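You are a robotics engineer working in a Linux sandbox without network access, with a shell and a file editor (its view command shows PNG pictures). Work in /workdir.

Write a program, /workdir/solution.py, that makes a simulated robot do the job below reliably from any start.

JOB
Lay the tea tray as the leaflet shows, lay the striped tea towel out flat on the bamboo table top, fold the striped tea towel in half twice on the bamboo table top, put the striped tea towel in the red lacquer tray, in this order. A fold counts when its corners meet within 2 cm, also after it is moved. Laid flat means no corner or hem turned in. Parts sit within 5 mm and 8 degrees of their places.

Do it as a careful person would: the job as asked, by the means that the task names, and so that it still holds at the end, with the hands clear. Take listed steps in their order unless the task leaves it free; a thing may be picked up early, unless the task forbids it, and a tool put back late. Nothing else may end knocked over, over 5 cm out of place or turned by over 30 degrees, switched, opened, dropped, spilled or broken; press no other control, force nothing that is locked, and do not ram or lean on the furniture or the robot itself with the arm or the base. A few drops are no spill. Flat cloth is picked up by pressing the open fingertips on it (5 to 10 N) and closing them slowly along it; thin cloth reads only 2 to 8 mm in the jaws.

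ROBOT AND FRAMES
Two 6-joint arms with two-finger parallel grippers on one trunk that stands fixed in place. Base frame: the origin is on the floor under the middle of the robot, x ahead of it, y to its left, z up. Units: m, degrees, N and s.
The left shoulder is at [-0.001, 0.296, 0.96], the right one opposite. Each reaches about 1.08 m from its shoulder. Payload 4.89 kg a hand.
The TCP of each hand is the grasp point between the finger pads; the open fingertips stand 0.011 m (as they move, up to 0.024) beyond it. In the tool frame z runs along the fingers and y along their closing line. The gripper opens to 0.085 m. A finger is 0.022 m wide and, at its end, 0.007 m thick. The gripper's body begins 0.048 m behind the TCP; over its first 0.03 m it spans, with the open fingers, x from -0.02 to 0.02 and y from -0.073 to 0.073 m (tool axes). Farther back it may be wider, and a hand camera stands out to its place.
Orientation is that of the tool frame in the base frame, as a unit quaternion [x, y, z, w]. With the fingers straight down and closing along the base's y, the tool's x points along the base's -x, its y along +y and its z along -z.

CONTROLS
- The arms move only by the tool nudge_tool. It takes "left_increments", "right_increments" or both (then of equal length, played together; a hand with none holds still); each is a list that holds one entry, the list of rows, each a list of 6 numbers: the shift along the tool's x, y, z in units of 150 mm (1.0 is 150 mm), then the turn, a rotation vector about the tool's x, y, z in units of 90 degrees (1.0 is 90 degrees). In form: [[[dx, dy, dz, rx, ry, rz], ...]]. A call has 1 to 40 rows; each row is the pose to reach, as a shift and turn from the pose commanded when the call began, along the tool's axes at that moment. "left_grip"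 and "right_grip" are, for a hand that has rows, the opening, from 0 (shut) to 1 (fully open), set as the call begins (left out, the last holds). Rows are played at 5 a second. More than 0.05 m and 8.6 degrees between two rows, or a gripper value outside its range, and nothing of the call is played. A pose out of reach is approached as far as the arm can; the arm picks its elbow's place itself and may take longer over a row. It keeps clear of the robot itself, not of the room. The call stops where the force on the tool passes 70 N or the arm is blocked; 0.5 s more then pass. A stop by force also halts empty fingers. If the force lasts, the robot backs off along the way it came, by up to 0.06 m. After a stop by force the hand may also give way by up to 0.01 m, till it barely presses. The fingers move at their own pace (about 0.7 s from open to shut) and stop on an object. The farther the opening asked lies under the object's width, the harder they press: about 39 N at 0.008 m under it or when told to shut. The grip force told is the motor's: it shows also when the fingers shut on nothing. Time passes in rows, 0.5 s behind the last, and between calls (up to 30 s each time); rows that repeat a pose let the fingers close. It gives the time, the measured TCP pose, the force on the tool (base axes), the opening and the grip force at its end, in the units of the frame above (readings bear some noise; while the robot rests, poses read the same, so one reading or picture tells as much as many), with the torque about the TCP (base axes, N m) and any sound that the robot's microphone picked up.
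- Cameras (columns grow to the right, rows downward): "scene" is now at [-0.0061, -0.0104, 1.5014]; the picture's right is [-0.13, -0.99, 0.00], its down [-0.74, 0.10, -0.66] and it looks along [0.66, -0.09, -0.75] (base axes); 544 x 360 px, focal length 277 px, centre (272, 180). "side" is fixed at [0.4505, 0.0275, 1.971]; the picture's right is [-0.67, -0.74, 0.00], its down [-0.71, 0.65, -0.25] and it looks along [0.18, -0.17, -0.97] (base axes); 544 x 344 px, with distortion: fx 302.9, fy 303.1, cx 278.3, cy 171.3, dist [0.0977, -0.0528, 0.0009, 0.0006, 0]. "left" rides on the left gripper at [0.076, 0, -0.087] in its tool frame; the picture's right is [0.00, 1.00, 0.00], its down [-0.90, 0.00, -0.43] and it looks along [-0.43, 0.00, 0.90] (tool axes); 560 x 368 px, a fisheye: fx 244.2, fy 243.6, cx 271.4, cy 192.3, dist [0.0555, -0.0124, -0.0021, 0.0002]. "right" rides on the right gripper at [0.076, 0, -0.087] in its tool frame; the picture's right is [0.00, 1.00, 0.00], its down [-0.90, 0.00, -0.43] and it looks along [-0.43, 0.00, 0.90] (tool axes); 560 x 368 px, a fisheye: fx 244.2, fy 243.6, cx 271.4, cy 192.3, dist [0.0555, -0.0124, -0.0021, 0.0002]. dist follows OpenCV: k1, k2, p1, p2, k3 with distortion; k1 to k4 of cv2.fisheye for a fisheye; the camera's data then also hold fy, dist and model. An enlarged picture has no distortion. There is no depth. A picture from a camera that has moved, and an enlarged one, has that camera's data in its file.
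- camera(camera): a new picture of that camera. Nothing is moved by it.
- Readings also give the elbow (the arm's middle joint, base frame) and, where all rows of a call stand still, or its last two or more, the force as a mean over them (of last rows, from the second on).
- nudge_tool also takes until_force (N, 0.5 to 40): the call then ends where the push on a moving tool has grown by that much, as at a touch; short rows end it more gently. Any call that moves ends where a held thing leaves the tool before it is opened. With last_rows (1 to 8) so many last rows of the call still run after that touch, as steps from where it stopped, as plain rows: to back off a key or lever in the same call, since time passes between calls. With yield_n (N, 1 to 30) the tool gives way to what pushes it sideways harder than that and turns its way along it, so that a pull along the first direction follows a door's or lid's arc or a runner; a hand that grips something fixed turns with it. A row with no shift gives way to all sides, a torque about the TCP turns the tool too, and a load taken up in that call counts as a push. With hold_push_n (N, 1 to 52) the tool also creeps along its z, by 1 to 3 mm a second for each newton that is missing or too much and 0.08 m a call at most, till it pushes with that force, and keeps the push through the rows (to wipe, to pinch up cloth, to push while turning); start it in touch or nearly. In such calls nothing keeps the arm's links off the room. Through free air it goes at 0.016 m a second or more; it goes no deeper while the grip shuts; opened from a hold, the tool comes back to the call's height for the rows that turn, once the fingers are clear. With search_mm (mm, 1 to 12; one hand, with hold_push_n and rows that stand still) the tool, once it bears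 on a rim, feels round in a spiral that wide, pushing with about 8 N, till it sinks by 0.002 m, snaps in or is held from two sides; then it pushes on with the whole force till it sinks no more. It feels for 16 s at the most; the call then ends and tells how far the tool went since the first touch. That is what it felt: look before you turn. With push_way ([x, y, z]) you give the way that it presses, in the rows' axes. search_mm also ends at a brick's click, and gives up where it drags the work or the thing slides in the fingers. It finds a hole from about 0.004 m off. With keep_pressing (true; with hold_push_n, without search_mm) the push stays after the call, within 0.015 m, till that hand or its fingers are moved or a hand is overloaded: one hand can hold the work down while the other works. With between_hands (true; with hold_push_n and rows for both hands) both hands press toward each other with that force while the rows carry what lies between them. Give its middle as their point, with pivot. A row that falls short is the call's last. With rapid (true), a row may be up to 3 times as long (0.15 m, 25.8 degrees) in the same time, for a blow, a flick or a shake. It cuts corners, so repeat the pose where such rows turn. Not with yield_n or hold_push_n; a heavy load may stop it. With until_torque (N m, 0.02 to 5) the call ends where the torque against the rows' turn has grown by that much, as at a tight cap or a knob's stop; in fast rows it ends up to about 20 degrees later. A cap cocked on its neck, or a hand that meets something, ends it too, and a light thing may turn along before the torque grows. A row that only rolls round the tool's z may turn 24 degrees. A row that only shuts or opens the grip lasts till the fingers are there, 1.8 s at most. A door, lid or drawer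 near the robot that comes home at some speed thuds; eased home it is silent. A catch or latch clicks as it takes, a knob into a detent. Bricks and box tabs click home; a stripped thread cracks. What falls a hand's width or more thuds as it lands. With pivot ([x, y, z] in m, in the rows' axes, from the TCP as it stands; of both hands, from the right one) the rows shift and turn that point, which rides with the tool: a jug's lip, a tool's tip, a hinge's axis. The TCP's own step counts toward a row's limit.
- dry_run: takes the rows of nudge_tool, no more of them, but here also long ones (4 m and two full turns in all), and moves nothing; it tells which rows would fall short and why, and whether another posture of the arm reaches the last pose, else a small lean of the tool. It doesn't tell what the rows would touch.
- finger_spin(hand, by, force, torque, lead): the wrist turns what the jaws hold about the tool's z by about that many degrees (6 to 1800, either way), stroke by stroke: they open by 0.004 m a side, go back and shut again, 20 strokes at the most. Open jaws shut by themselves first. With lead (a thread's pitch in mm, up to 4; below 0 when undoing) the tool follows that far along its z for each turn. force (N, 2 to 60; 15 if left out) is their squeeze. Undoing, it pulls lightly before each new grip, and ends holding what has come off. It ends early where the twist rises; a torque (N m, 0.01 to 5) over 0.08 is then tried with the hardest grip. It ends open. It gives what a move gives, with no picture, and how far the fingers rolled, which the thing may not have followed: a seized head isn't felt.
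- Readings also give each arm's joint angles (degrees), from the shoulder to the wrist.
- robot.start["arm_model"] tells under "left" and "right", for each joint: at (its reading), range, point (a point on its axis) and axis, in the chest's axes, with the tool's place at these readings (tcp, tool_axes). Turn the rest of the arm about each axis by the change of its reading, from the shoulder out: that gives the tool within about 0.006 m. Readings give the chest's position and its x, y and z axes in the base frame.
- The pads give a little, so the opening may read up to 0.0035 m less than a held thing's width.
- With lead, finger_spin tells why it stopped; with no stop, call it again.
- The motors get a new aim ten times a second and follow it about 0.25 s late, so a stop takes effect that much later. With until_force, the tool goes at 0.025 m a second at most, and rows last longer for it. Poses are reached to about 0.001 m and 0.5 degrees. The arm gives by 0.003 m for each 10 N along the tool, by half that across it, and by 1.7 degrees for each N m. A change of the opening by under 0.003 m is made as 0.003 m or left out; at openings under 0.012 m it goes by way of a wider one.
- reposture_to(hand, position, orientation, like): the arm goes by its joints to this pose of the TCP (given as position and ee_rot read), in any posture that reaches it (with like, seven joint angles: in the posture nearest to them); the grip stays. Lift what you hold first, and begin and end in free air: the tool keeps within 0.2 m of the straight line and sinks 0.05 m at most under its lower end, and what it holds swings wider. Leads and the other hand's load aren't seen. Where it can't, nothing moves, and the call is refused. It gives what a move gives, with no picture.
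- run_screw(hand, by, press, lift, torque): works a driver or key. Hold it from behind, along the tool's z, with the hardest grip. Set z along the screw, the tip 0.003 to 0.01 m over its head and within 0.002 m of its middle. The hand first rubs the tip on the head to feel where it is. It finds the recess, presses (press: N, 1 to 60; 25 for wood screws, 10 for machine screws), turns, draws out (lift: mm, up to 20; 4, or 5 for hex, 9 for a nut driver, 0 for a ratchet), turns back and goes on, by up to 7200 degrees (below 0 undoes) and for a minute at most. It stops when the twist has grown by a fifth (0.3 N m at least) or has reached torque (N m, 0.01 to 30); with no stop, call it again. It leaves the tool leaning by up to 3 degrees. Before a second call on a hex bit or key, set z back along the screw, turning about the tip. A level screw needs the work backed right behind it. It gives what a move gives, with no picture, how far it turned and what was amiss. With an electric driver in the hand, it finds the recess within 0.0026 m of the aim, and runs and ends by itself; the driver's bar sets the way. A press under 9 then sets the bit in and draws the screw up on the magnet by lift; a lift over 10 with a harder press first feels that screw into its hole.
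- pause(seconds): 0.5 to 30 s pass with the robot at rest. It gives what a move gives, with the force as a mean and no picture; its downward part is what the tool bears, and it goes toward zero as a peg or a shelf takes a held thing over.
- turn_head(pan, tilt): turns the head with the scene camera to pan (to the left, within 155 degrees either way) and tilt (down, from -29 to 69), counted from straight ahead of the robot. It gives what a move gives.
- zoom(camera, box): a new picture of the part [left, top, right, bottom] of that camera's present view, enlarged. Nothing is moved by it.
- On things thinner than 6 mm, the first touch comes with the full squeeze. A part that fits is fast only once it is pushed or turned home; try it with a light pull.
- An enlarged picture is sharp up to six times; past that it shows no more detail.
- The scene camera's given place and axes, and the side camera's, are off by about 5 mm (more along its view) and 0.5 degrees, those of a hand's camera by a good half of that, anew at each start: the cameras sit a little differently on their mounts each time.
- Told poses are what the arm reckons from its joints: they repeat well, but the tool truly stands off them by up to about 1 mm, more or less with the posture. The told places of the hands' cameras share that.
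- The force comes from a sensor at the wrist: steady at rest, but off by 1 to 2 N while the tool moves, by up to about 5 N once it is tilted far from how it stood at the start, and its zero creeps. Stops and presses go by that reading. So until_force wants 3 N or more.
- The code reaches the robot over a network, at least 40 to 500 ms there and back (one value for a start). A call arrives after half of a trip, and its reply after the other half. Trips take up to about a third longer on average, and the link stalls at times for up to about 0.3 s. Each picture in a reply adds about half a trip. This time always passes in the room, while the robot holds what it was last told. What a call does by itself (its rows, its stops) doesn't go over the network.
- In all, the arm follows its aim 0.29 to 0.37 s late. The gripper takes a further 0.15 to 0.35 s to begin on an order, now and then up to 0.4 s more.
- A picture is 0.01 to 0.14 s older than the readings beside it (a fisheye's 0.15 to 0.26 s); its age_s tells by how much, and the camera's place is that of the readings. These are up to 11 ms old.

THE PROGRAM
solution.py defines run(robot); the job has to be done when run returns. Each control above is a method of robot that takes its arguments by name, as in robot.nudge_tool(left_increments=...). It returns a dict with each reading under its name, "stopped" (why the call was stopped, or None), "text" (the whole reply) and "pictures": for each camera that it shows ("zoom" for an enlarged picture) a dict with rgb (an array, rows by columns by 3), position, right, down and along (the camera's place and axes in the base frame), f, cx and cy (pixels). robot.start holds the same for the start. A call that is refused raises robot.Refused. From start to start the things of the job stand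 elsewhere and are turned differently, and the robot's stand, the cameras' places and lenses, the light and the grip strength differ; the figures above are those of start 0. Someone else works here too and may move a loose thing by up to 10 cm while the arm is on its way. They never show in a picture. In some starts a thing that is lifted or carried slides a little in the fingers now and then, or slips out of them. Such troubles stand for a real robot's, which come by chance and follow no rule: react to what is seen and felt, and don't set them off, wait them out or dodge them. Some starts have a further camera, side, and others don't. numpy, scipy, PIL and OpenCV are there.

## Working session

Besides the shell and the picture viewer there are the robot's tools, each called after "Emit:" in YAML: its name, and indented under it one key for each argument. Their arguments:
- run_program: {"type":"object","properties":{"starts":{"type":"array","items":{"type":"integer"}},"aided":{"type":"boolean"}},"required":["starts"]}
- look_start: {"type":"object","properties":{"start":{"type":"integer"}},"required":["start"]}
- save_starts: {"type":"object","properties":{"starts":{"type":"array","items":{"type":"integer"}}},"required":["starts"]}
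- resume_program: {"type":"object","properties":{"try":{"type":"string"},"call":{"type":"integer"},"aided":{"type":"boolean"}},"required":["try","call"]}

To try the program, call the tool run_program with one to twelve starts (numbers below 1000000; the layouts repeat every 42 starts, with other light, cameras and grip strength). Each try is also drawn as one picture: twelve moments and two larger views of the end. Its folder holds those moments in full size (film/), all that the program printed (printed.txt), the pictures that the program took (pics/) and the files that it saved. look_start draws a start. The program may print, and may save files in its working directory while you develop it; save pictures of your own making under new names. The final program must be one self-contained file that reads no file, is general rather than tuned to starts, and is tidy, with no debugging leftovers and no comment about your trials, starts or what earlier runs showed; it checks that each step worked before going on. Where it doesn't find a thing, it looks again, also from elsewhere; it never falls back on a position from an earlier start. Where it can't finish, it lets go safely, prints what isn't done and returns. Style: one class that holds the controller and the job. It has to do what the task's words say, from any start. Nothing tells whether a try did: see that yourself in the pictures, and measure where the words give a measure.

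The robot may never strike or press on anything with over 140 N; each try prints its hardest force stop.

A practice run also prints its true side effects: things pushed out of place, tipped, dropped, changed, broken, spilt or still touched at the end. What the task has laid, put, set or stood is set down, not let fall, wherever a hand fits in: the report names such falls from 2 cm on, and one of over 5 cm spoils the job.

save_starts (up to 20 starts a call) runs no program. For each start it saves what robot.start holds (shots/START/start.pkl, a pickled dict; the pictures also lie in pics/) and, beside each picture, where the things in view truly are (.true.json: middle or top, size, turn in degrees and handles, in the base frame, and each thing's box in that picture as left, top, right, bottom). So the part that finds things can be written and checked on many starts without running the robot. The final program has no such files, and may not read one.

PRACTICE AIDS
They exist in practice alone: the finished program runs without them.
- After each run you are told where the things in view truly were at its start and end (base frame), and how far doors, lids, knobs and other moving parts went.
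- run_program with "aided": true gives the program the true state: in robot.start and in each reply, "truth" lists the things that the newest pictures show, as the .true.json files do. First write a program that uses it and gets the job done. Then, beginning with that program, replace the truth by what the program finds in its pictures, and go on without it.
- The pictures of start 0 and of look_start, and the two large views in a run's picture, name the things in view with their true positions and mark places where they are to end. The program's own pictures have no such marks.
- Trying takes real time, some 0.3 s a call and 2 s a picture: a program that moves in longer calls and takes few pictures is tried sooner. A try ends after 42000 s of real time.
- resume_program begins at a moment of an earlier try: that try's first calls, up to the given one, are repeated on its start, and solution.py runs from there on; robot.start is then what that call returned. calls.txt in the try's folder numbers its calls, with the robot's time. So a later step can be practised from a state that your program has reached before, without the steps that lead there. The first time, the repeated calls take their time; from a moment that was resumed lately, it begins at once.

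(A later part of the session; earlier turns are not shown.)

```bash
cd /workdir && cat src/00_head.py src/10_geom.py src/40_ctrl.py
```

```text
"""Lay the tea tray, then spread the tea towel, fold it twice and put it in the red tray."""
import contextlib

import cv2
import numpy as np
from scipy import ndimage, optimize
from scipy.spatial.transform import Rotation

X, Y, Z = np.eye(3)
HANDS = ("left", "right")
OTHER = {"left": "right", "right": "left"}
SIDE = {"left": 1, "right": -1}
OPEN = 0.085
JOINT_MARGIN = np.array([3, 3, 18, 3, 3, 3])
TABLE = 0.74
LINK_RADII = np.array([0.07, 0.063, 0.055, 0.05])
WALL_MARGIN = 0.012

# The tea set. The tray's axes: x along its length toward the cups, y to the left of that.
TRAY_HALF, TRAY_TOP, RECESS_FLOOR = np.array([0.1125, 0.07]), 0.023, 0.018
RECESSES = np.array([(-0.0565, 0.0), (0.0495, -0.026), (0.018, 0.0335), (0.0805, 0.0335)])
RECESS_RADII = (0.0268, 0.0165, 0.0165, 0.0165)
# ring: radius and height of the edge that a part is measured by; grip: width and height of the place
# where it is held; low: how far down on it the fingers come; play: the room it has in its seat.
PARTS = {
    "teapot": {"radius": 0.033, "height": 0.055, "ring": (0.0204, 0.055), "grip": (0.066, 0.030),
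               "low": 0.013, "play": 0.004},
    "lid": {"radius": 0.0245, "height": 0.028, "ring": (0.0248, 0.007), "grip": (0.0146, 0.025),
            "low": 0.015, "play": 0.002},
    "cup": {"radius": 0.025, "height": 0.033, "ring": (0.0252, 0.033), "grip": (0.049, 0.032),
            "low": 0.013, "play": 0.003},
}
# Spout and handle as chains of balls: distance from the pot's axis, height, radius.
SPOUT = np.array([(32, 24, 6.5), (47, 30, 5.2), (56, 50, 3.5)]) / 1000
HANDLE = np.array([(-30, 41, 3.7), (-46, 44, 3.7), (-54, 39, 3.7), (-55, 28, 3.7),
                   (-50, 21, 3.7), (-33, 18, 3.7)]) / 1000
LID_SEAT = 0.048
# The leaflet's order: each part with its recess and its height over the table.
PLACES = (("teapot", 0, RECESS_FLOOR), ("lid", 0, RECESS_FLOOR + LID_SEAT),
          ("cup", 1, RECESS_FLOOR), ("cup", 2, RECESS_FLOOR), ("cup", 3, RECESS_FLOOR))
MAP_STEP = 0.0025
TRAVEL = TABLE + 0.15
GRIP_PLAY = 0.015
HOVER = 0.018
LEFT_REST = np.array([0.5, 0.25, 1.05, 0, 0, 0])

# The towel: length and width, and the openings that pinch it where it lies flat and at a fold.
TOWEL = np.array([0.355, 0.298])
PINCH, NIP = 0.042, 0.03
VIEW_STEP = 0.0015
RED_TRAY, RED_FLOOR, RED_RIM = np.array([0.245, 0.215]), 0.004, 0.018
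# Yaw and tilt of two hands that work close beside each other, and one behind the other.
ABREAST = {"left": (-90, 20), "right": (90, 10)}
TANDEM = {"left": (0, 20), "right": (0, 0)}
# The stages of the way along which cloth is laid out, and the fingers' lean at its end.
LAYING, BRUSH = np.array([0, 0.1, 0.25, 0.45, 0.65, 0.85, 1]), 35


def vec(*parts):
    return np.hstack(parts).astype(float)


def norm(v):
    return np.linalg.norm(v, axis=-1)


def unit(v):
    return np.asarray(v, float) / max(norm(v), 1e-9)


def heading(v):
    return np.degrees(np.arctan2(v[1], v[0]))


def towards(degrees):
    return np.stack([np.cos(np.radians(degrees)), np.sin(np.radians(degrees))], -1)


def wrap(degrees, period=360.0):
    return (degrees + period / 2) % period - period / 2


def rot(axis, degrees):
    return cv2.Rodrigues(unit(axis) * np.radians(degrees))[0]


def rotvec(R):
    return Rotation.from_matrix(R).as_rotvec()


def pose(position, yaw=0.0, lean=(0.0, 0.0)):
    """A hand's pose: TCP, turn about the vertical, and the level way (degrees) the fingertips swing."""
    return vec(position, yaw, lean)


def above(p, height):
    return p + vec(height * Z, 0, 0, 0)


def axes(p):
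    """The tool's axes at a pose."""
    swing = cv2.Rodrigues(np.radians([p[5], -p[4], 0.0]))[0]
    return swing @ rot(Z, p[3]) @ np.diag([-1.0, 1.0, -1.0])


def pose_of(position, R):
    lean = unit(R[:2, 2]) * np.degrees(np.arccos(np.clip(-R[2, 2], -1, 1)))
    turn = axes(pose(position, 0.0, lean)).T @ R
    return pose(position, -heading(turn[:2, 0]), lean)


def arm_chain(model, chest):
    """The moving joints of an arm, in the base frame."""
    keep = [i for i, a in enumerate(model["axis"]) if norm(a) > 0.5]
    return {"keep": keep, "at": np.array(model["at"])[keep], "range": np.array(model["range"])[keep],
            "point": np.array(model["point"])[keep] + chest, "axis": [unit(model["axis"][i]) for i in keep],
            "tcp": np.array(model["tcp"]) + chest, "axes": np.array(model["tool_axes"]).T}


def forward(arm, joints):
    """TCP, tool axes, joint points and joint axes of an arm."""
    R, t, points, ways = np.eye(3), np.zeros(3), [], []
    for p, a, angle in zip(arm["point"], arm["axis"], np.radians(joints - arm["at"])):
        points.append(R @ p + t)
        ways.append(R @ a)
        turn = cv2.Rodrigues(a * angle)[0]
        t, R = t + R @ (p - turn @ p), R @ turn
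    return R @ arm["tcp"] + t, R @ arm["axes"], np.array(points), np.array(ways)


def inverse(arm, p, joints):
    """Joint angles for a pose, well inside their ranges and near the given ones, or None."""
    R, low, high = axes(p), arm["range"][:, 0] + JOINT_MARGIN, arm["range"][:, 1] - 3
    for _ in range(30):
        tcp, now, points, ways = forward(arm, joints)
        error = vec(p[:3] - tcp, 0.3 * cv2.Rodrigues(R @ now.T)[0].ravel())
        if norm(error) < 5e-4:
            return joints
        J = np.vstack([np.cross(ways, tcp - points).T, 0.3 * ways.T])
        step = np.degrees(np.linalg.solve(J.T @ J + 1e-4 * np.eye(6), J.T @ error))
        joints = np.clip(joints + step * min(1, 30 / np.abs(step).max()), low, high)
    return None


def fingertip(opening):
    """How far the fingertips stand beyond the TCP."""
    return np.sqrt(0.055 ** 2 - (opening / 2 - 0.006) ** 2) - 0.030


def tip_pose(spot, yaw, lean, opening):
    """The pose at which the fingertips have their lowest edge at a spot."""
    p = pose(spot, yaw, lean)
    R = axes(p)
    p[:3] += np.abs(R[2, :2]) @ (0.011, opening / 2 + 0.007) * Z - fingertip(opening) * R[:, 2]
    return p


def laying_track(end, way, length, drag):
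    """Fingertip places that lay hanging cloth out behind them, so that its hem trails from the first touch."""
    height = np.array([1.02, 0.95, 0.83, 0.62, 0.36, 0.1, 0]) * length
    return end + np.outer((LAYING - 1) * (length + drag), way) + np.outer(height, Z)


def finger_sections(opening):
    """Cross-sections (z, half width, inner y, outer y) of a finger, from its tip back."""
    tip, y = fingertip(opening), opening / 2
    return [(tip, 0.011, y, y + 0.007), (tip - 0.037, 0.0135, y, y + 0.017),
            (tip - 0.05, 0.018, y, y + 0.03), (-0.078, 0.02, 0.035, 0.073)]


def hand_hull(opening):
    """Points on the outside of the gripper and its camera, in the tool's axes."""
    sections = np.array(finger_sections(opening))
    sections = np.vstack([np.linspace(a, b, 4) for a, b in zip(sections, sections[1:])])
    fingers = [(a * x, side * y, z) for z, x, *ys in sections for y in ys for a in (-1, 0, 1) for side in (-1, 1)]
    body = [(*0.04 * towards(a), z) for a in range(0, 360, 45) for z in (-0.08, -0.12)]
    camera = [(0.076 + x, y, -0.095 + z) for x in (-0.02, 0.03) for y in (-0.025, 0, 0.025) for z in (-0.025, 0.02)]
    return np.array(fingers + body + camera)


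def arm_balls(arm, joints):
    """The forearm and the wrist as balls: rows of x, y, z and radius."""
    tcp, R, points, _ = forward(arm, joints)
    chain = [*points[2:5], tcp - 0.242 * R[:, 2], tcp - 0.12 * R[:, 2]]
    balls = np.vstack([np.linspace(a + 0.02 * unit(a - b), b, 10) for a, b in zip(chain, chain[1:])])
    return np.c_[balls, np.full(len(balls), 0.05)]


class TeaJob:
    """The controller and the job. A step that can't be done raises RuntimeError."""

    def __init__(self, robot):
        self.robot = robot
        self.first = self.now = robot.start
        chest = np.array(robot.start["chest position"])
        self.arm = {h: arm_chain(robot.start["arm_model"][h], chest) for h in HANDS}
        self.mount = {h: np.zeros(6) for h in HANDS}
        self.wall = None
        self.front = None
        self.back = None
        self.tray = None
        self.seated = {}
        self.red_tray = None
        self.lane = None

    # ---------------------------------------------------------------- moving

    def call(self, name, **arguments):
        reply = getattr(self.robot, name)(**arguments)
        if "left_position" in reply:
            self.now = reply
        return reply

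    def frame(self, hand):
        return np.array(self.now[hand + "_position"]), Rotation.from_quat(self.now[hand + "_ee_rot"]).as_matrix()

    def at(self, hand):
        return pose_of(*self.frame(hand))

    def tip(self, hand):
        tcp, R = self.frame(hand)
        return tcp + fingertip(self.opening(hand)) * R[:, 2]

    def opening(self, hand):
        return self.now[hand + "_gripper_width"]

    def joints(self, hand):
        return np.array(self.now[hand + "_joint angles"])[self.arm[hand]["keep"]]

    def posture(self, hand, p):
        """The joint angles at a pose; None if it is out of reach."""
        arm = self.arm[hand]
        seed = arm["at"].copy()
        seed[-1] += np.sign(arm["axis"][-1][2]) * (p[3] - pose_of(arm["tcp"], arm["axes"])[3])
        return inverse(arm, p, seed)

    def gap_between(self, poses):
        """How far the two arms stay from each other at their poses."""
        a, b = (np.vstack([arm_balls(self.arm[h], self.posture(h, p)),
                           np.pad(p[:3] + hand_hull(PINCH) @ axes(p).T, ((0, 0), (0, 1)))]) for h, p in poses.items())
        return (norm(a[:, None, :3] - b[:, :3]) - a[:, 3:] - b[:, 3]).min()

    def wall_room(self, hand, p, opening=OPEN):
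        """How far arm and hand stay from the wall at a pose; None if it is out of reach."""
        arm, joints = self.arm[hand], self.posture(hand, p)
        if joints is None:
            return None
        if self.wall is None:
            return np.inf
        links = forward(arm, joints)[2][2:, 1] - LINK_RADII
        return min(links.min(), (p[:3] + hand_hull(opening) @ axes(p).T)[:, 1].min()) - self.wall

    def possible(self, hand, p, opening=OPEN, margin=WALL_MARGIN):
        room = self.wall_room(hand, p, opening)
        return room is not None and room >= margin

    def leaned(self, hand, spot, yaw=0.0, lean=(0.0, 0.0), opening=OPEN):
        """A pose with the fingertips at a spot, leaning as little more as reach and wall require."""
        outward = unit(spot[:2] - self.arm[hand]["point"][0][:2])
        more = [d * way for d in range(5, 61, 5) for way in (outward, -Y[:2], unit(outward - Y[:2]), -outward)]
        for extra in [np.zeros(2)] + more:
            p = tip_pose(spot, yaw, lean + extra, opening)
            if self.possible(hand, p, opening):
                return p
        raise RuntimeError(f"the {hand} hand can't reach {np.round(spot, 2)}")

    def move(self, paths, speed=0.22, turn=38.0, grip=None, hold=0, **options):
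        """Leads one or both hands through lists of poses; tells why they were stopped, or None."""
        knots = {h: np.vstack([self.at(h), path]) for h, path in paths.items()}
        seconds = 1e-3
        for k in knots.values():
            d = np.diff(k, axis=0)
            swing = np.hypot(d[:, 3], norm(d[:, 4:])) + 0.3 * np.minimum(np.abs(d[:, 3]), norm(d[:, 4:]))
            seconds = np.maximum(seconds, np.maximum(norm(d[:, :3]) / speed, swing / turn))
        times = vec(0, np.cumsum(seconds))
        count = int(np.ceil(times[-1] * 5))
        steps = np.ones(1) if times[-1] < 0.1 else vec(0.5, np.ones(count - 1), 0.5)
        moments = np.cumsum(vec(steps, np.zeros(hold))) / steps.sum() * times[-1]
        rows = {h: np.stack([np.interp(moments, times, c) for c in k.T], 1) for h, k in knots.items()}
        return self.play(rows, grip, **options)

    def play(self, rows, grip=None, **options):
        for hand, poses in rows.items():
            limit = min(0.002, (self.wall_room(hand, self.at(hand), self.opening(hand)) or 0) - 0.002)
            rooms = [self.wall_room(hand, p, self.opening(hand)) for p in poses[::-3]]
            if any(room is not None and room < limit for room in rooms):
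                raise RuntimeError(f"the {hand} arm's way leads into the wall")
        count = len(next(iter(rows.values())))
        for part in np.array_split(np.arange(count), int(np.ceil(count / 40))):
            arguments = dict(options)
            for hand, poses in rows.items():
                tcp, R = self.frame(hand)
                arguments[hand + "_increments"] = [[
                    vec((p[:3] - tcp) @ R / 0.15, rotvec(R.T @ axes(p)) / (np.pi / 2)).tolist() for p in poses[part]]]
                if grip is not None:
                    arguments[hand + "_grip"] = float(np.clip(grip / OPEN, 0, 1))
            stopped = self.call("nudge_tool", **arguments)["stopped"]
            if stopped:
                return stopped
        return None

    def go(self, hand, *path, **how):
        return self.move({hand: path}, **how)

    def shifted(self, hand, by):
        return self.at(hand) + vec(by, 0, 0, 0)

    def set_grip(self, hands, opening, **how):
        return self.move({h: [self.at(h)] for h in hands}, grip=opening, **how)

    # ---------------------------------------------------------------- looking

    def look(self, hand, at=None, radius=None):
        """A picture from a hand's camera; with a point and a radius, an enlarged one of that spot."""
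        tcp, R = self.frame(hand)
        if at is None:
            pic = self.call("camera", camera=hand)["pictures"][hand]
        else:
            pic = self.call("zoom", camera=hand, box=self.zoom_box(hand, at, radius))["pictures"]["zoom"]
        pic = remounted(pic, self.mount[hand])
        ahead = [b for b in self.arm_blocks(OTHER[hand]) if ((b - pic["position"]) @ pic["along"]).min() > 0.02]
        pic["mask"] = unhidden(pic, [*(tcp + finger_blocks(self.opening(hand)) @ R.T), *ahead])
        pic["tone"] = (pic["rgb"].astype(np.float32) + 1) / wood_colour(pic["rgb"], pic["mask"])
        return pic

    def look_ahead(self, at, radius):
        """An enlarged picture of a spot from the head's camera."""
        wide = self.first["pictures"]["scene"]
        size = np.array(wide["rgb"].shape[1::-1])
        half = wide["f"] * radius / norm(at - wide["position"])
        middle = np.clip(project(wide, at), half, size - half)
        pic = self.call("zoom", camera="scene", box=[int(v) for v in vec(middle - half, middle + half)])["pictures"]["zoom"]
        ahead = [b for h in HANDS for b in self.arm_blocks(h) if ((b - pic["position"]) @ pic["along"]).min() > 0.02]
        pic["mask"] = unhidden(pic, ahead)
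        pic["tone"] = (pic["rgb"].astype(np.float32) + 1) / wood_colour(pic["rgb"], pic["mask"])
        return pic

    def arm_blocks(self, hand):
        tcp, R = self.frame(hand)
        hull = hand_hull(self.opening(hand))
        ball = [vec(np.cos(up) * towards(a), np.sin(up)) for a in range(0, 360, 45) for up in (-1, 0, 1)]
        return [*(tcp + finger_blocks(self.opening(hand)) @ R.T), tcp + hull[hull[:, 2] < -0.069] @ R.T,
                *(b[:3] + 1.1 * b[3] * np.array(ball) for b in arm_balls(self.arm[hand], self.joints(hand)))]

    def zoom_box(self, hand, at, radius):
        first, (tcp, R) = self.first, self.frame(hand)
        wide = first["pictures"][hand]
        spot = first[hand + "_position"] + Rotation.from_quat(first[hand + "_ee_rot"]).apply((at - tcp) @ R)
        size = np.array(wide["rgb"].shape[1::-1])
        half = np.clip(wide["f"] * np.arctan(radius / norm(spot - wide["position"])), 35, size[1] / 2)
        middle = np.clip(project(wide, spot), half, size - half)
        return [int(v) for v in vec(middle - half, middle + half)]
```

```bash
cd /workdir && cat src/60_cloth.py | head -420
```

```text
    # ---------------------------------------------------------------- handling cloth

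    def rest(self, hand):
        spot = vec(self.front + 0.05, self.wall + 0.54 + 0.35 * SIDE[hand], 1.0)
        if norm(self.tip(hand) - spot) > 0.03:
            self.travel({hand: self.leaned(hand, spot)})

    def look_down(self, centre, height, radius):
        """An enlarged picture of a spot on the table, from the right camera that high over it."""
        self.rest("left")
        spot = vec(centre[0] + 0.076 - 0.1 * height, centre[1], TABLE + height - 0.1)
        self.travel({"right": self.leaned("right", spot)}, TABLE + 0.11, grip=OPEN)
        return self.look("right", vec(centre, TABLE), radius)

    def survey(self):
        """The towel as it lies; if it isn't on the free strip, it is sought round about."""
        for x, y in ((0.2, 0.03), (0.25, 0.22), (0.3, -0.15), (0.1, 0.1)):
            centre = vec(self.front + x, self.lane + y)
            view = towel_view(self.look_down(centre, 0.47, 0.31), centre, 0.31, self.front)
            if covered(view) > 0.08:
                return view
        raise RuntimeError("the towel was not found")

    def find_red_tray(self):
        for x, y in ((0.22, 0.68), (0.15, 0.66), (0.3, 0.68), (0.22, 0.6)):
            centre = vec(self.front + x, self.wall + y)
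            found = find_red_tray(self.look_down(centre, 0.45, 0.31), centre)
            if found:
                self.red_tray = found
                return found
        raise RuntimeError("the red tray was not found")

    def find_lane(self):
        """Finds the middle of the free strip between the two trays."""
        middle, turn = self.find_red_tray()
        self.lane = (self.tray[1] + TRAY_HALF[0] + middle[1] - np.abs(towards(90 - turn)) @ RED_TRAY / 2) / 2

    def obstacles(self):
        """How high things stand that the fingers must keep off; beyond the table's edge they can't press."""
        points, (middle, turn) = map_points(), self.red_tray
        inside = (RED_TRAY / 2 - np.abs((points[..., :2] - middle) @ rot(Z, turn)[:2, :2])).min(-1)
        low = np.maximum(RED_RIM * (np.abs(inside - 0.003) < 0.003), 0.004 * (points[..., 0] < self.front - 0.012))
        return widened(np.maximum(self.fixtures(), TABLE + low), 0.007)

    def pinch_pose(self, hand, spot, ridge, yaw=0.0, tilt=0.0, opening=PINCH, askew=0):
        """The pose that pinches up a ridge with that heading, as near to a yaw and a tilt as can be, or None."""
        ground, yaw = self.obstacles(), yaw + wrap(ridge - yaw, 180)
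        swept = np.vstack([hand_hull(width) for width in np.linspace(0, opening, 3)])
        changes = [(turn, more) for turn in range(-askew, askew + 1, 15) for more in range(-40, 41, 10)
                   if abs(tilt + more) < 46]
        for turn, more in sorted(changes, key=lambda change: np.hypot(1.5 * change[0], change[1])):
            lean = towards(yaw + turn) * (tilt + more)
            place = spot + towards(ridge) * 0.012 * abs(turn) / 45 + 0.008 * unit(lean)
            p = tip_pose(vec(place, TABLE + 0.002), yaw + turn, lean, opening)
            hull = p[:3] + swept @ axes(p).T
            if (hull[:, 2] > map_height(ground, hull)).all() and self.possible(hand, above(p, 0.03), opening):
                return p
        return None

    def corner_pose(self, hand, tip, along, inward, yaw):
        """The pose that pinches a ridge along one hem of a corner, or else in some other way."""
        for ridge, across in ((along, inward), (inward, along)):
            p = self.pinch_pose(hand, tip + 0.018 * ridge + 0.03 * across, heading(ridge), yaw)
            if p is not None:
                return p
        return self.end_pose(hand, tip, unit(along + inward), yaw)

    def end_pose(self, hand, tip, inward, yaw):
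        """The pose that gathers up an end of the towel, whatever its shape."""
        return self.pinch_pose(hand, tip + 0.028 * inward, heading(inward), yaw, 10, askew=45)

    def can_take(self, poses):
        return all(p is not None for p in poses.values()) and self.gap_between(poses) > 0.015

    def hover(self, poses, opening):
        if any(p is None for p in poses.values()):
            raise RuntimeError("the towel lies where the fingers can't get at it")
        self.travel({h: above(p, 0.03) for h, p in poses.items()}, TABLE + 0.1, grip=opening)

    def press(self, poses, force):
        self.move({h: [above(p, 0.002)] for h, p in poses.items()}, speed=0.05)
        self.set_grip(poses, None, hold=3, hold_push_n=force)

    def lift_off(self, hands):
        self.move({h: [self.shifted(h, 0.05 * Z)] for h in hands}, speed=0.1)

    def let_go(self, hands):
        self.set_grip(hands, 0.05, hold=4)
        self.lift_off(hands)

    def pinch(self, poses, opening=PINCH, force=8, layered=False):
        """Presses the open fingertips on the cloth and shuts them along it; a hand that gets none tries again.
        Layered cloth is first pushed up into a ridge, so that the lower layer comes into the fingers too."""
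        self.hover(poses, opening)
        empty = poses
        for width in (0.016, 0, 0) if layered else (0, 0):
            self.press(empty, force)
            self.set_grip(empty, width, hold=5, hold_push_n=force)
            empty = {h: p for h, p in empty.items() if width or h not in self.holding()}
            if not empty:
                return
            self.move({h: [above(p, 0.012)] for h, p in empty.items()}, speed=0.05, hold=1)
            self.set_grip(empty, opening, hold=3)
        self.let_go(poses)
        raise RuntimeError("the fingers got no hold of the towel")

    def holding(self):
        return [h for h in HANDS if 0.0008 < self.opening(h) < 0.018]

    def carry(self, paths, speed=0.2, **how):
        stopped = self.move(paths, speed, **how)
        if set(paths) - set(self.holding()):
            raise RuntimeError("the towel has left the fingers")
        if stopped and "until_force" not in how:
            raise RuntimeError(f"the towel was held up ({stopped})")

    def side_by_side(self, track, span, yaws):
        return {h: [self.leaned(h, spot + SIDE[h] * span / 2 * Y, yaws[h], opening=0) for spot in track] for h in HANDS}

    def hang_taut(self, spot, longest, yaws):
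        """Lifts the towel between both hands and draws it taut; tells how far apart they then are."""
        span = min(norm(self.tip("left") - self.tip("right")), longest) - 0.015
        paths = self.side_by_side([spot], span, yaws)
        self.carry({h: [self.shifted(h, 0.05 * Z), *path] for h, path in paths.items()}, hold=2)
        self.carry(self.side_by_side([spot], longest, yaws), speed=0.008 + (longest - span) / 25, until_force=3.5)
        return self.tip("left")[1] - self.tip("right")[1] - 0.005

    def put_towel_down(self):
        """Lays whatever hangs in the fingers on the free strip, and lets go."""
        hands = self.holding()
        if not hands:
            return
        for hand in set(HANDS) - set(hands):
            self.let_go([hand])
            self.rest(hand)
        middle = np.mean([self.tip(h) for h in hands], axis=0)
        track = [vec(middle[:2], TABLE + 0.46), vec(self.front + 0.3, self.lane, TABLE + 0.46),
                 vec(self.front + 0.1, self.lane, TABLE + 0.03)]
        self.move({h: [self.leaned(h, spot + (self.tip(h) - middle) * (1, 1, 0), self.at(h)[3], opening=0)
                       for spot in track] for h in hands})
        self.let_go(hands)

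    # ---------------------------------------------------------------- spreading the towel

    def spread_towel(self):
        """Looks at the towel and works on it, again and again till it lies flat; gives its corners."""
        done = ["doubled"]
        for _ in range(30):
            view = self.survey()
            sheet = lies_as(view, TOWEL, 0.012)
            curled = [] if sheet is None else curled_corners(view, sheet)
            if sheet is not None and not curled:
                return sheet
            try:
                if curled and done[-1] != "stroked":
                    done.append("stroked")
                    for k in curled:
                        self.stroke_out(sheet, k)
                else:
                    done.append(self.open_further(view, done, turn_over=bool(curled)))
            except RuntimeError as trouble:
                print(f"Spreading the towel anew: {trouble}.")
                done.append("dropped")
                self.put_towel_down()
                self.find_lane()
        raise RuntimeError("the towel would not lie flat")

    def open_further(self, view, done, turn_over):
        """Takes the towel by the best hold that it offers and lays it anew; tells how it was laid.
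        The edge that trailed last is the cleanest; taken by its near edge, the towel is drawn in face down."""
        way = -X if turn_over or done[-1] == "drawn" else X
        ends = edge_ends(view, way) if lies_open(view) else None
        if ends and norm(ends["left"][0] - ends["right"][0]) > TOWEL[1] - 0.05:
            yaws = self.take_edge(ends)
            if done[-1] == "drawn":
                self.lay_flat(yaws)
                return "flat"
        else:
            yaws = done[-1] == "doubled" and self.take_short_edge(view)
        if yaws:
            self.draw_over_edge(yaws)
            return "drawn"
        if self.take_ends(view, len(done)):
            self.lay_doubled()
        else:
            self.fetch(view)
        return "doubled"

    def fetch(self, view):
        """Brings the towel to the middle of the free strip with one hand."""
        cloth = view["points"][grown(view["towel"], -10)][::200, :2]
        for spot in sorted(cloth, key=lambda spot: norm(spot - cloth.mean(0))):
            hand = "left" if spot[1] > self.lane else "right"
            p = self.pinch_pose(hand, spot, 0, askew=90)
            if p is not None:
                self.rest(OTHER[hand])
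                self.pinch({hand: p})
                return self.put_towel_down()
        raise RuntimeError("the towel lies where it can't be pinched")

    def take_ends(self, view, attempt):
        """Pinches two ends of the towel that lie far apart, whatever its shape; tells whether it could."""
        line, own = outline(view)
        line = line[own & (line[:, 0] > self.front + 0.015)]
        ways = towards(np.arange(30, 166, 15))
        ways = ways[np.argsort(-np.ptp(line @ ways.T, axis=0))] if len(line) else []
        for way in np.roll(ways, -2 * (attempt // 4), axis=0):
            poses = {h: self.end_pose(h, *end_of(view, line, SIDE[h] * way), -75 * SIDE[h]) for h in HANDS}
            if self.can_take(poses):
                self.pinch(poses)
                return True
        return False

    def lay_doubled(self):
        """Lays the towel down doubled along the line between the hands, so that a corner trails."""
        yaws, depth = {h: -90 * SIDE[h] for h in HANDS}, TOWEL.prod() / norm(TOWEL)
        track = laying_track(vec(self.front + 0.07, self.lane, TABLE + 0.015), -X, depth, 0.05)
        span = self.hang_taut(track[0] + (-0.08, 0.06, 0.07), norm(TOWEL) - 0.03, yaws)
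        self.carry(self.side_by_side(track + max(span / 2 - 0.16, 0) * Y, span, yaws), speed=0.15)
        self.let_go(HANDS)

    def take_short_edge(self, view):
        """Pinches a corner and the far end of its short edge; gives the yaws that square it up, or None."""
        for hand, tip, along, inward, end in short_edges(view):
            turn = wrap(-90 * SIDE[hand] - heading(along))
            yaws = {h: np.clip(-45 * SIDE[h] - turn, -70, 70) for h in HANDS}
            poses = {hand: self.corner_pose(hand, tip, inward, along, yaws[hand]),
                     OTHER[hand]: self.end_pose(OTHER[hand], *end, yaws[OTHER[hand]])}
            if abs(turn) < 110 and self.can_take(poses):
                self.pinch(poses)
                return {h: np.clip(p[3] + turn, -140, 140) for h, p in poses.items()}
        return None

    def take_edge(self, ends):
        """Pinches both corners of an edge; gives the hands' yaws that square it up."""
        poses = {h: self.corner_pose(h, *end, -89 * SIDE[h]) for h, end in ends.items()}
        self.pinch(poses)
        return {h: poses[h][3] + wrap(-90 * SIDE[h] - heading(end[1])) for h, end in ends.items()}

    def draw_over_edge(self, yaws):
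        """Lets the towel hang in front of the table and draws it in over the edge, which smooths it."""
        edge = vec(self.front, self.lane, TABLE)
        span = self.hang_taut(edge + (0.1, 0, 0.37), TOWEL[1] - 0.03, yaws)
        track = edge + [(-0.05, 0, 0.36), (-0.05, 0, 0.15), (0.06, 0, 0.04), (0.2, 0, 0.025), (0.345, 0, 0.015)]
        self.carry(self.side_by_side(track, span, yaws), speed=0.15)
        self.let_go(HANDS)

    def lay_flat(self, yaws):
        """Lays the towel out toward the robot, lets the held hem unroll over the table's edge and slides it in."""
        edge = vec(self.front, self.lane, TABLE)
        track = [*laying_track(edge + (0.04, 0, 0.02), -X, 0.3, 0.04), edge + (-0.008, 0, 0.018)]
        span = self.hang_taut(edge + (0.25, 0, 0.36), TOWEL[1] - 0.03, yaws)
        self.carry(self.side_by_side([track[0] + 0.03 * Z], span, yaws), speed=0.12, hold=3)
        self.carry(self.side_by_side(track, span, yaws), speed=0.15, hold=1)
        self.let_go(HANDS)
        poses = {h: self.leaned(h, edge + (0.34, 0.11 * SIDE[h], 0.001), -60 * SIDE[h], opening=0) - pose(0.09 * X)
                 for h in HANDS}
        self.hover(poses, 0)
        self.press(poses, 3)
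        self.move({h: [self.shifted(h, 0.08 * X)] for h in HANDS}, speed=0.05, hold=2, hold_push_n=3)
        self.lift_off(HANDS)

    def stroke_out(self, sheet, k):
        """Strokes a curled corner outward with the shut fingertips and presses it down."""
        hand = "left" if k > 1 else "right"
        outward = unit(unit(sheet[k] - sheet[k - 1]) + unit(sheet[k] - sheet[k - 3]))
        corner = self.leaned(hand, vec(sheet[k], TABLE + 0.0042), wrap(heading(outward), 180), opening=0)
        start, end = (corner - pose(vec(inside * outward, 0)) for inside in (0.042, 0.006))
        self.rest(OTHER[hand])
        self.hover({hand: start}, 0)
        self.go(hand, start, speed=0.04, hold=2)
        self.go(hand, end, speed=0.02, hold=1)
        self.set_grip([hand], None, hold=10, hold_push_n=6)
        self.lift_off([hand])

    # ---------------------------------------------------------------- folding the towel

    def fold(self, ends, grips, layered, way, length, end):
        """Pinches the towel at both ends of its middle line and lifts it till the halves hang together.
        Then it is laid out behind the fingertips, which lean like a brush and stop at the end."""
        ridge, opening = unit(ends["left"] - ends["right"]), PINCH - 0.002 * layered
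        self.pinch({h: self.pinch_pose(h, ends[h] - 0.02 * SIDE[h] * ridge, heading(ridge), *grips[h], opening)
                    for h in HANDS}, opening, layered=layered)
        middle = (self.tip("left") + self.tip("right")) / 2
        turn = wrap(heading(way) + 90 - heading(ridge), 180)
        track = laying_track(vec(end, TABLE + 0.006), way, length, 0.04)
        lifted = vec(middle[:2], track[0, 2])
        track = [lifted, (lifted + track[0]) / 2 + 0.03 * Z, track[0] + 0.02 * Z, *track]
        R, paths = rot(Z, turn), {}
        for hand in HANDS:
            held, offset = self.at(hand), (self.tip(hand) - middle) * (1, 1, 0)
            offset = R @ (offset - 0.0005 * unit(offset))
            paths[hand] = [self.leaned(hand, spot + offset, held[3] + turn, R[:2, :2] @ held[4:] - lean * way[:2], 0)
                           for spot, lean in zip(track, BRUSH * vec(0, 0, 0, LAYING))]
        self.carry({h: path[:3] for h, path in paths.items()}, speed=0.12, hold=4)
        self.carry({h: path[3:] for h, path in paths.items()}, speed=0.12)
        self.slip_off(HANDS, 0.03 * (Z + way))

    def slip_off(self, hands, by):
        """Opens the fingers just enough to leave a fold lying, and draws them away."""
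        self.move({h: [self.shifted(h, 0.007 * Z)] for h in hands}, speed=0.01, grip=0.022, hold=4)
        self.move({h: [self.shifted(h, by)] for h in hands}, speed=0.06)

    def folded(self, size):
        sheet = lies_as(self.survey(), size, 0.012)
        if sheet is None:
            raise RuntimeError("the fold came out uneven")
        return sheet

    def fold_lengthwise(self, sheet):
        ends = {"left": sheet[[0, 3]].mean(0), "right": sheet[[1, 2]].mean(0)}
        self.fold(ends, TANDEM, False, -Y, TOWEL[1] / 2 - 0.021, (self.front + 0.195, self.lane - 0.01))
        return self.folded(TOWEL / (1, 2))

    def fold_across(self, sheet):
        ends = {"left": sheet[[2, 3]].mean(0), "right": sheet[[0, 1]].mean(0)}
        self.fold(ends, ABREAST, True, -X, TOWEL[0] / 2 - 0.03, (max(self.front + 0.12, 0.5), self.lane + 0.04))
        return self.folded(TOWEL / 2)

    def slide_to(self, sheet, spot, turn):
        """Slides the folded towel to a spot under the open fingertips, turning its fold toward the left."""
        across = heading(sheet[2:].sum(0) - sheet[:2].sum(0))
        track = np.linspace(vec(sheet.mean(0), across - 60), vec(spot[:2], turn - 60), 7)
        for tilt in (0, 10, 20):
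            path = [tip_pose(vec(x, y, TABLE + 0.007), yaw, tilt * towards(yaw), OPEN) for x, y, yaw in track]
            if all(self.possible("left", above(p, 0.03)) for p in path):
                break
        self.rest("right")
        self.hover({"left": path[0]}, OPEN)
        self.press({"left": path[0]}, 4)
        sunk = self.at("left")[2] - path[0][2]
        self.go("left", *(above(p, sunk) for p in path[1:]), speed=0.05, turn=25, hold_push_n=4)
        self.lift_off(["left"])
        return self.folded(TOWEL[::-1] / 2)

    def put_in_tray(self, sheet):
        """Takes the folded towel by the middle of its fold and draws it low over the rim, so that it never hangs."""
        middle, turn = self.find_red_tray()
        goal, way = vec(middle, TABLE), vec(towards(turn + 90), 0)
        beside = goal - 0.235 * way
        beside[0] = np.clip(beside[0], self.front + 0.11, self.front + 0.29)
        sheet = self.slide_to(sheet, beside, turn)

        def leaning(spot, lean, opening=0.0):
            return self.leaned("left", spot, turn, -lean * way[:2], opening)

        self.rest("right")
        self.pinch({"left": leaning(vec(sheet[2:].mean(0), TABLE + 0.001) - 0.006 * way, 8, NIP)}, NIP, force=4)
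        track = ((-0.11, 0.06, 20), (-0.03, 0.05, 30), (0.03, 0.02, BRUSH), (0.078, 0.015, BRUSH))
        self.carry({"left": [leaning(goal + on * way + up * Z, lean) for on, up, lean in track]}, speed=0.06)
        self.slip_off(["left"], 0.04 * Z + 0.01 * way)
        pic = self.look_down(middle - (0, 0.08), 0.45, 0.25)
        if lies_as(towel_view(pic, middle, 0.2, self.front, RED_FLOOR + 0.004), TOWEL[::-1] / 2, 0.015) is None:
            raise RuntimeError("the towel came to lie untidily in the tray")

    # ---------------------------------------------------------------- the job

    def put_towel_away(self):
        for _ in range(5):
            self.find_lane()
            sheet = self.spread_towel()
            try:
                return self.put_in_tray(self.fold_across(self.fold_lengthwise(sheet)))
            except RuntimeError as trouble:
                print(f"Beginning the towel anew: {trouble}.")
                self.put_towel_down()
        raise RuntimeError("the towel would not stay neatly folded")

    def put_part_down(self):
        """Lowers whatever the right hand holds till it stands, and lets go."""
        if self.now["right_gripper_force"] > 5:
            self.go("right", self.shifted("right", -0.2 * Z), speed=0.025, until_force=3.5)
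            self.set_grip(["right"], self.opening("right") + GRIP_PLAY, hold=3)

    def work(self):
        """Does the steps in their order; where one can't be finished, lets go and says what isn't done."""
        steps = (("finding the table and the tea tray", self.find_workplace, self.put_part_down),
                 ("laying the tea tray", self.lay_tea_tray, self.put_part_down),
                 ("spreading and folding the towel into the red tray", self.put_towel_away, self.put_towel_down),
                 ("seeing that the tea tray is still laid", self.lay_tea_tray, self.put_part_down))
        troubles = (RuntimeError, self.robot.Refused)
        for number, (_, step, let_go) in enumerate(steps):
            try:
                step()
            except troubles as trouble:
                print(f"Stopped, as {trouble}. Not done: {'; '.join(name for name, _, _ in steps[number:])}.")
                with contextlib.suppress(*troubles):
                    let_go()
                break
        for hand in HANDS if self.tray is not None else ():
            with contextlib.suppress(*troubles):
                self.rest(hand)
```

```bash
cd /workdir && cat src/20_vision.py src/30_clothvision.py
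```

```text
def project(pic, points):
    """Pixels at which a picture shows points of the base frame."""
    d = np.asarray(points, float) - pic["position"]
    x, y, z = d @ pic["right"], d @ pic["down"], d @ pic["along"]
    if pic.get("model") == "fisheye":
        r = np.maximum(np.hypot(x, y), 1e-9)
        t = np.minimum(np.arctan2(r, z), 1.5)
        scale = t * (1 + sum(k * t ** (2 * i + 2) for i, k in enumerate(pic["dist"]))) / r
    else:
        scale = 1 / np.maximum(z, 1e-3)
    return np.stack([pic["cx"] + pic["f"] * x * scale,
                     pic["cy"] + pic.get("fy", pic["f"]) * y * scale], -1) - 0.5


def finger_blocks(opening):
    """The fingers and the palm as convex blocks of points, in the tool's axes."""
    sections = finger_sections(opening)
    blocks = [[(a * (x + 0.001), side * y, z + 0.002) for z, x, y0, y1 in pair
               for a in (-1, 1) for y in (y0 - 0.003, y1 + 0.004)]
              for side in (-1, 1) for pair in zip(sections, sections[1:])]
    blocks.append([(x, y, z) for x in (-0.032, 0.034) for y in (-0.04, 0.04) for z in (-0.056, -0.08)])
    return np.array(blocks)


def unhidden(pic, blocks):
    """Mask of the pixels that show the room and not one of the convex blocks."""
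    mask = np.ones(pic["rgb"].shape[:2], np.uint8)
    if pic.get("model") == "fisheye":
        mask = cv2.circle(mask * 0, (int(pic["cx"]), int(pic["cy"])), int(1.08 * pic["f"]), 1, -1)
    for block in blocks:
        pixels = np.clip(project(pic, block), -1e4, 1e4)
        cv2.fillConvexPoly(mask, cv2.convexHull(pixels.astype(np.int32)), 0)
    return mask


def wood_colour(rgb, mask):
    """The bamboo's colour in a picture: the reference for all other colours in it."""
    c = rgb[::3, ::3][mask[::3, ::3] > 0].astype(np.float32) + 1
    r, g, b = c.T
    wood = (r > 70) & (g / r > 0.6) & (g / r < 0.95) & (b / g < 0.8)
    return np.median(c[wood] if wood.sum() > 50 else c, axis=0)


def sample(pic, points):
    """Colours (as multiples of the bamboo's) at a 2-D array of points, and which of them are in view."""
    uv = np.clip(project(pic, points), -1e4, 1e4).astype(np.float32)
    seen = cv2.remap(pic["mask"], uv, None, cv2.INTER_NEAREST) > 0
    return cv2.remap(pic["tone"], uv, None, cv2.INTER_LINEAR, borderMode=cv2.BORDER_REPLICATE), seen


def grid(centre, half, step, z):
    """A level grid of points; its first index runs along x, its second along y."""
    hx, hy = (np.round(np.broadcast_to(half, 2) / step)).astype(int)
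    x, y = np.mgrid[-hx:hx + 1, -hy:hy + 1] * step
    return np.stack([x + centre[0], y + centre[1], np.full(x.shape, z)], -1)


def remounted(pic, mount):
    """The picture with its camera shifted (m) and turned (rad) in the camera's own axes."""
    C = np.stack([pic["right"], pic["down"], pic["along"]], 1)
    right, below, along = (C @ cv2.Rodrigues(mount[3:])[0]).T
    return {**pic, "position": pic["position"] + C @ mount[:3], "right": right, "down": below, "along": along}


def hues(tone):
    """How much greener than red, and how much bluer than green, a colour is than the bamboo."""
    light = np.log(tone + 0.02)
    return light[..., 1] - light[..., 0], light[..., 2] - light[..., 1]


def clay_share(tone):
    green, blue = hues(tone)
    return np.clip((0.5 * blue - green) / 0.22, 0, 1)


def materials(tone):
    green, blue = hues(tone)
    return {"wood": (np.abs(green) < 0.09) & (blue + green < 0.22) & (blue < 0.16),
            "pale": (green > 0.09) & (green < 0.3) & (blue + green > 0.26),
            "teal": (green > 0.31) & (blue > 0.2),
            "clay": (0.5 * blue - green > 0.12) & (green < -0.04),
            "red": green < -0.2}


def disc(radius):
    n = int(np.ceil(radius))
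    return (np.hypot(*np.mgrid[-n:n + 1, -n:n + 1]) <= radius).astype(np.uint8)


def grown(mask, radius):
    change = cv2.dilate if radius > 0 else cv2.erode
    return change(mask.astype(np.uint8), disc(abs(radius))) > 0


def largest(mask, weight=None):
    """The connected part of a mask with the most pixels, or the most weight."""
    labels, count = ndimage.label(mask)
    sums = np.bincount(labels[mask if weight is None else mask & weight], minlength=count + 1)
    return (labels == sums.argmax()) & mask


def round_spots(mask, points, radius, least, allowed=True):
    """Middles of the round patches of that radius in a mask, the clearest first."""
    step = points[1, 0, 0] - points[0, 0, 0]
    kernels = [disc(r / step).astype(np.float32) for r in (0.9 * radius, radius + 0.004, radius + 0.011)]
    inner, near, far = (cv2.filter2D(mask.astype(np.float32), -1, k) for k in kernels)
    score = (inner / kernels[0].sum() - 0.8 * (far - near) / (kernels[2].sum() - kernels[1].sum())) * allowed
    spots = []
    while score.max() > least:
        spots.append(points.reshape(-1, 3)[score.argmax()])
        score[norm(points - spots[-1]) < 1.7 * radius] = 0
    return spots


def fit_ring(pic, guess, radius, shade, reach=0.012):
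    """Finds a level ring across which shade(colour) rises outward: its middle and its radius, or None."""
    step = 0.0005
    points = grid(guess, radius + reach + 0.003, step, guess[2])
    tone, seen = sample(pic, points)
    slopes = np.array(np.gradient(cv2.GaussianBlur(shade(tone), (0, 0), 1.2))) * seen
    slopes /= np.hypot(*slopes) + np.percentile(np.hypot(*slopes), 90) + 1e-6
    n = int(radius / step) + 5
    way = np.mgrid[-n:n + 1, -n:n + 1] * step / radius
    band = np.exp(-((np.hypot(*way) - 1) * radius / 0.0008) ** 2)
    votes = sum(cv2.filter2D(s, -1, w * band) for s, w in zip(slopes, way))
    centre = points.reshape(-1, 3)[np.argmax(np.where(norm(points - guess) < reach, votes, -np.inf))]

    rays, radii = towards(np.arange(0, 360, 3)), radius + np.arange(-0.003, 0.003, 0.0001)
    tone, seen = sample(pic, centre + radii[:, None] * np.c_[rays, np.zeros(len(rays))][:, None])
    rise = ndimage.gaussian_filter(shade(tone), (0.7, 3), order=(0, 1), mode=("wrap", "nearest"))
    usable = seen.all(1) & (rise.max(1) > 0.25 * np.percentile(rise.max(1), 80))
    if usable.mean() < 0.35:
        return None
    A, found = np.c_[rays, np.ones(len(rays))][usable], radii[rise.argmax(1)][usable]
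    fit = vec(0, 0, np.median(found))
    for width in (0.001, 0.0006, 0.0004, 0.0003, 0.0003):
        weight = 1 / (1 + ((found - A @ fit) / width) ** 2)
        fit = np.linalg.lstsq(A * weight[:, None], found * weight, rcond=None)[0]
    if np.sum(np.abs(found - A @ fit) < 0.0005) < max(0.3 * len(rays), 0.55 * seen.all(1).sum()):
        return None
    return centre + vec(fit[:2], 0), fit[2]


def towel_view(pic, centre, half, front, height=0.002):
    """The table from above: its points, and which of them are towel, teal cloth, and in view."""
    points = grid(centre, half, VIEW_STEP, TABLE + height)
    tone, seen = sample(pic, points)
    made = materials(tone)
    teal = grown(grown(made["teal"] & seen & (tone[..., 0] < 0.75), -1), 1)
    green, blue = hues(tone)
    other = (green > 0.08) & (blue > 0.19) & (blue + green > 0.29) & seen & (points[..., 0] > front)
    cloth = grown(grown(teal | other & grown(teal, 11), 2), -2)
    cloth = grown(grown(ndimage.binary_fill_holes(cloth), -1), 1)
    return {"points": points, "towel": largest(cloth, teal), "teal": teal, "seen": seen}


def covered(view):
    """The area that the towel covers, as a share of its whole."""
    return view["towel"].sum() * VIEW_STEP ** 2 / TOWEL.prod()


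def outline(view):
    """The towel's outline in even steps, anticlockwise, and where it is the towel's own edge."""
    contours, _ = cv2.findContours(view["towel"].astype(np.uint8), cv2.RETR_EXTERNAL, cv2.CHAIN_APPROX_NONE)
    if not contours or len(contours[0]) < 60:
        return np.zeros((0, 2)), np.zeros(0, bool)
    j, i = contours[0][:, 0].T
    line = ndimage.gaussian_filter1d(view["points"][i, j, :2], 1.0, axis=0, mode="wrap")
    own = ndimage.binary_erosion(view["seen"], iterations=3)[i, j]
    along = vec(0, np.cumsum(norm(np.diff(line, axis=0))))
    even = np.arange(0, along[-1], VIEW_STEP)
    return np.stack([np.interp(even, along, c) for c in line.T], 1), np.interp(even, along, own) > 0.5


def stripe_heading(view, centre, radius):
    """Which way the stripes run about a point."""
    inside = grown(view["towel"], -3) & (norm(view["points"][..., :2] - centre[:2]) < radius)
    gx, gy = np.gradient(cv2.GaussianBlur(view["teal"].astype(np.float32), (0, 0), 1.5))
    return np.angle(((gx + 1j * gy) ** 2)[inside].sum(), deg=True) / 2 + 90


def find_tips(view):
    """The points of the outline as (tip, inward way, flaw); a true corner lying flat has a flaw under 1.
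    The tip is where the hems meet, even if the cloth is curled there."""
    line, own = outline(view)
    before, after = (np.roll(line, k, axis=0) - line for k in (22, -22))
    angles = (heading(before.T) - heading(after.T)) % 360
    tips, steps = [], np.arange(12, 32)
    for i in np.flatnonzero((angles < 135) & (angles == ndimage.minimum_filter1d(angles, 31, mode="wrap"))):
        arms = [(i + side * steps) % len(line) for side in (-1, 1)]
        if not own[i] or own[np.hstack(arms)].mean() < 0.7:
            continue
        fits = [np.polyfit(steps, line[arm], 1) for arm in arms]
        (a, p), (b, q) = [(unit(slope), start) for slope, start in fits]
        bent = max(norm(np.vander(steps, 2) @ fit - line[arm]).max() for fit, arm in zip(fits, arms))
        meeting = p + a * np.linalg.lstsq(np.c_[a, -b], q - p, rcond=None)[0][0]
        blunt, inward = norm(meeting - line).min(), unit(a + b)
        flaws = (abs((heading(a) - heading(b)) % 360 - 90) / 20, bent / 0.003, blunt / 0.015)
        tips.append((meeting if blunt < 0.014 else line[i], inward, norm(flaws)))
    return tips


def end_of(view, line, way):
    """The towel's outermost point in some way, and the way from there into the cloth."""
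    tip = line[np.argmax(line @ way)]
    cloth = view["points"][view["towel"]][:, :2]
    return tip, unit(cloth[norm(cloth - tip) < 0.05].mean(0) - tip)


def short_edges(view):
    """The short edges that lie in the open, the clearest first; no stripe crosses the cloth beside them.
    For each: the hand for its corner, the corner, the ways along it and into the cloth, and its other end."""
    (line, _), edges = outline(view), []
    for tip, middle, flaw in find_tips(view):
        for hand in HANDS:
            along, inward = towards(heading(middle) + 45 * SIDE[hand] * np.array([1, -1]))
            strip = tip + np.arange(0.01, 0.15, VIEW_STEP)[:, None, None] * along + np.outer((0.022, 0.03), inward)
            cells = np.moveaxis((strip - view["points"][0, 0, :2]) / VIEW_STEP, -1, 0)
            plain = VIEW_STEP * np.cumprod(ndimage.map_coordinates(view["teal"], cells, order=0).all(1)).sum()
            beside = (np.abs((line - tip) @ inward) < 0.07) & (norm(line - tip) < TOWEL[1] + 0.02)
            end = end_of(view, line[beside], along - 0.3 * inward)
            lacking = abs(norm(end[0] - tip) - TOWEL[1])
            if flaw < 2 and plain > 0.07 and lacking < 0.08:
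                edges.append((flaw + 20 * lacking - 10 * plain, hand, tip, along, inward, end))
    return [edge[1:] for edge in sorted(edges, key=lambda edge: edge[0])]


def lies_open(view):
    """Whether most of the towel is spread, with its stripes running across the table's depth."""
    middle = view["points"][view["towel"]].mean(0)
    return covered(view) > 0.65 and abs(wrap(stripe_heading(view, middle, 0.12) - 90, 180)) < 30


def edge_ends(view, way):
    """For each hand, its corner of the edge that faces that way: (tip, way along the hem, way inward)."""
    (line, _), tips, ends = outline(view), find_tips(view), {}
    turn = wrap(stripe_heading(view, line.mean(0), 0.12) - 90, 180)
    for hand in HANDS:
        outward = towards(heading(way + SIDE[hand] * Y) + turn)
        end = line[np.argmax(line @ outward)]
        near = [t for t in tips if norm(t[0] - end) < 0.025 and t[1] @ outward < -0.9]
        tip, inward, _ = min(near + [(end, -outward, 3.0)], key=lambda t: t[2])
        ends[hand] = (tip, *towards(heading(inward) + 45 * SIDE[hand] * way[0] * np.array([1, -1])))
    return ends


def fit_sheet(view):
    """The four corners of the towel as it lies (near right, far right, far left, near left), and the
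    largest distance between its outline and the straight sides."""
    line, own = outline(view)
    if len(line) == 0 or own.mean() < 0.9:
        return None
    box = cv2.boxPoints(cv2.minAreaRect(line.astype(np.float32))).astype(float)
    corners = box[np.argsort(heading((box - box.mean(0)).T))]
    for _ in range(2):
        sides = []
        nearest = side_distances(line, corners).argmin(0)
        for k in range(4):
            if np.sum(nearest == k) < 10:
                return None
            sides.append(cv2.fitLine(1000 * line[nearest == k], cv2.DIST_HUBER, 0, 0.01, 0.001).reshape(2, 2))
        corners = np.array([p + a * np.linalg.lstsq(np.c_[a, -b], q - p, rcond=None)[0][0]
                            for (a, p), (b, q) in zip(np.roll(sides, 1, axis=0), sides)]) / 1000
    return corners, side_distances(line, corners).min(0).max()


def lies_as(view, size, tolerance):
    """The towel's corners if it covers a neat rectangle of that size (along x, along y), else None."""
    corners, uneven = fit_sheet(view) or (np.zeros((4, 2)), np.inf)
    sides = norm(np.roll(corners, -1, axis=0) - corners)
    return corners if uneven < tolerance and np.abs(sides - np.tile(size, 2)).max() < tolerance else None


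def curled_corners(view, sheet):
    """The numbers of the corners that the cloth doesn't fill."""
    line, _ = outline(view)
    return [k for k, corner in enumerate(sheet) if norm(line - corner).min() > 0.0072]


def side_distances(points, corners):
    sides = (np.roll(corners, -1, axis=0) - corners)[:, None]
    offsets = points - corners[:, None]
    share = np.clip((offsets * sides).sum(-1) / (sides ** 2).sum(-1), 0, 1)
    return norm(offsets - share[..., None] * sides)


def find_red_tray(pic, centre):
    """The red tray's middle and the heading of its length, or None."""
    points = grid(centre, 0.35, VIEW_STEP, TABLE + RED_RIM)
    tone, seen = sample(pic, points)
    red = largest(grown(grown(grown(materials(tone)["red"] & seen, 3), -6), 3))
    if red.sum() < 0.5 * RED_TRAY.prod() / VIEW_STEP ** 2:
        return None
    middle, size, angle = cv2.minAreaRect(points[red][:, :2].astype(np.float32))
    if np.abs(np.sort(size)[::-1] - RED_TRAY).max() > 0.015:
        return None
    return np.array(middle), wrap(angle + 90 * (size[0] < size[1]), 180)
```

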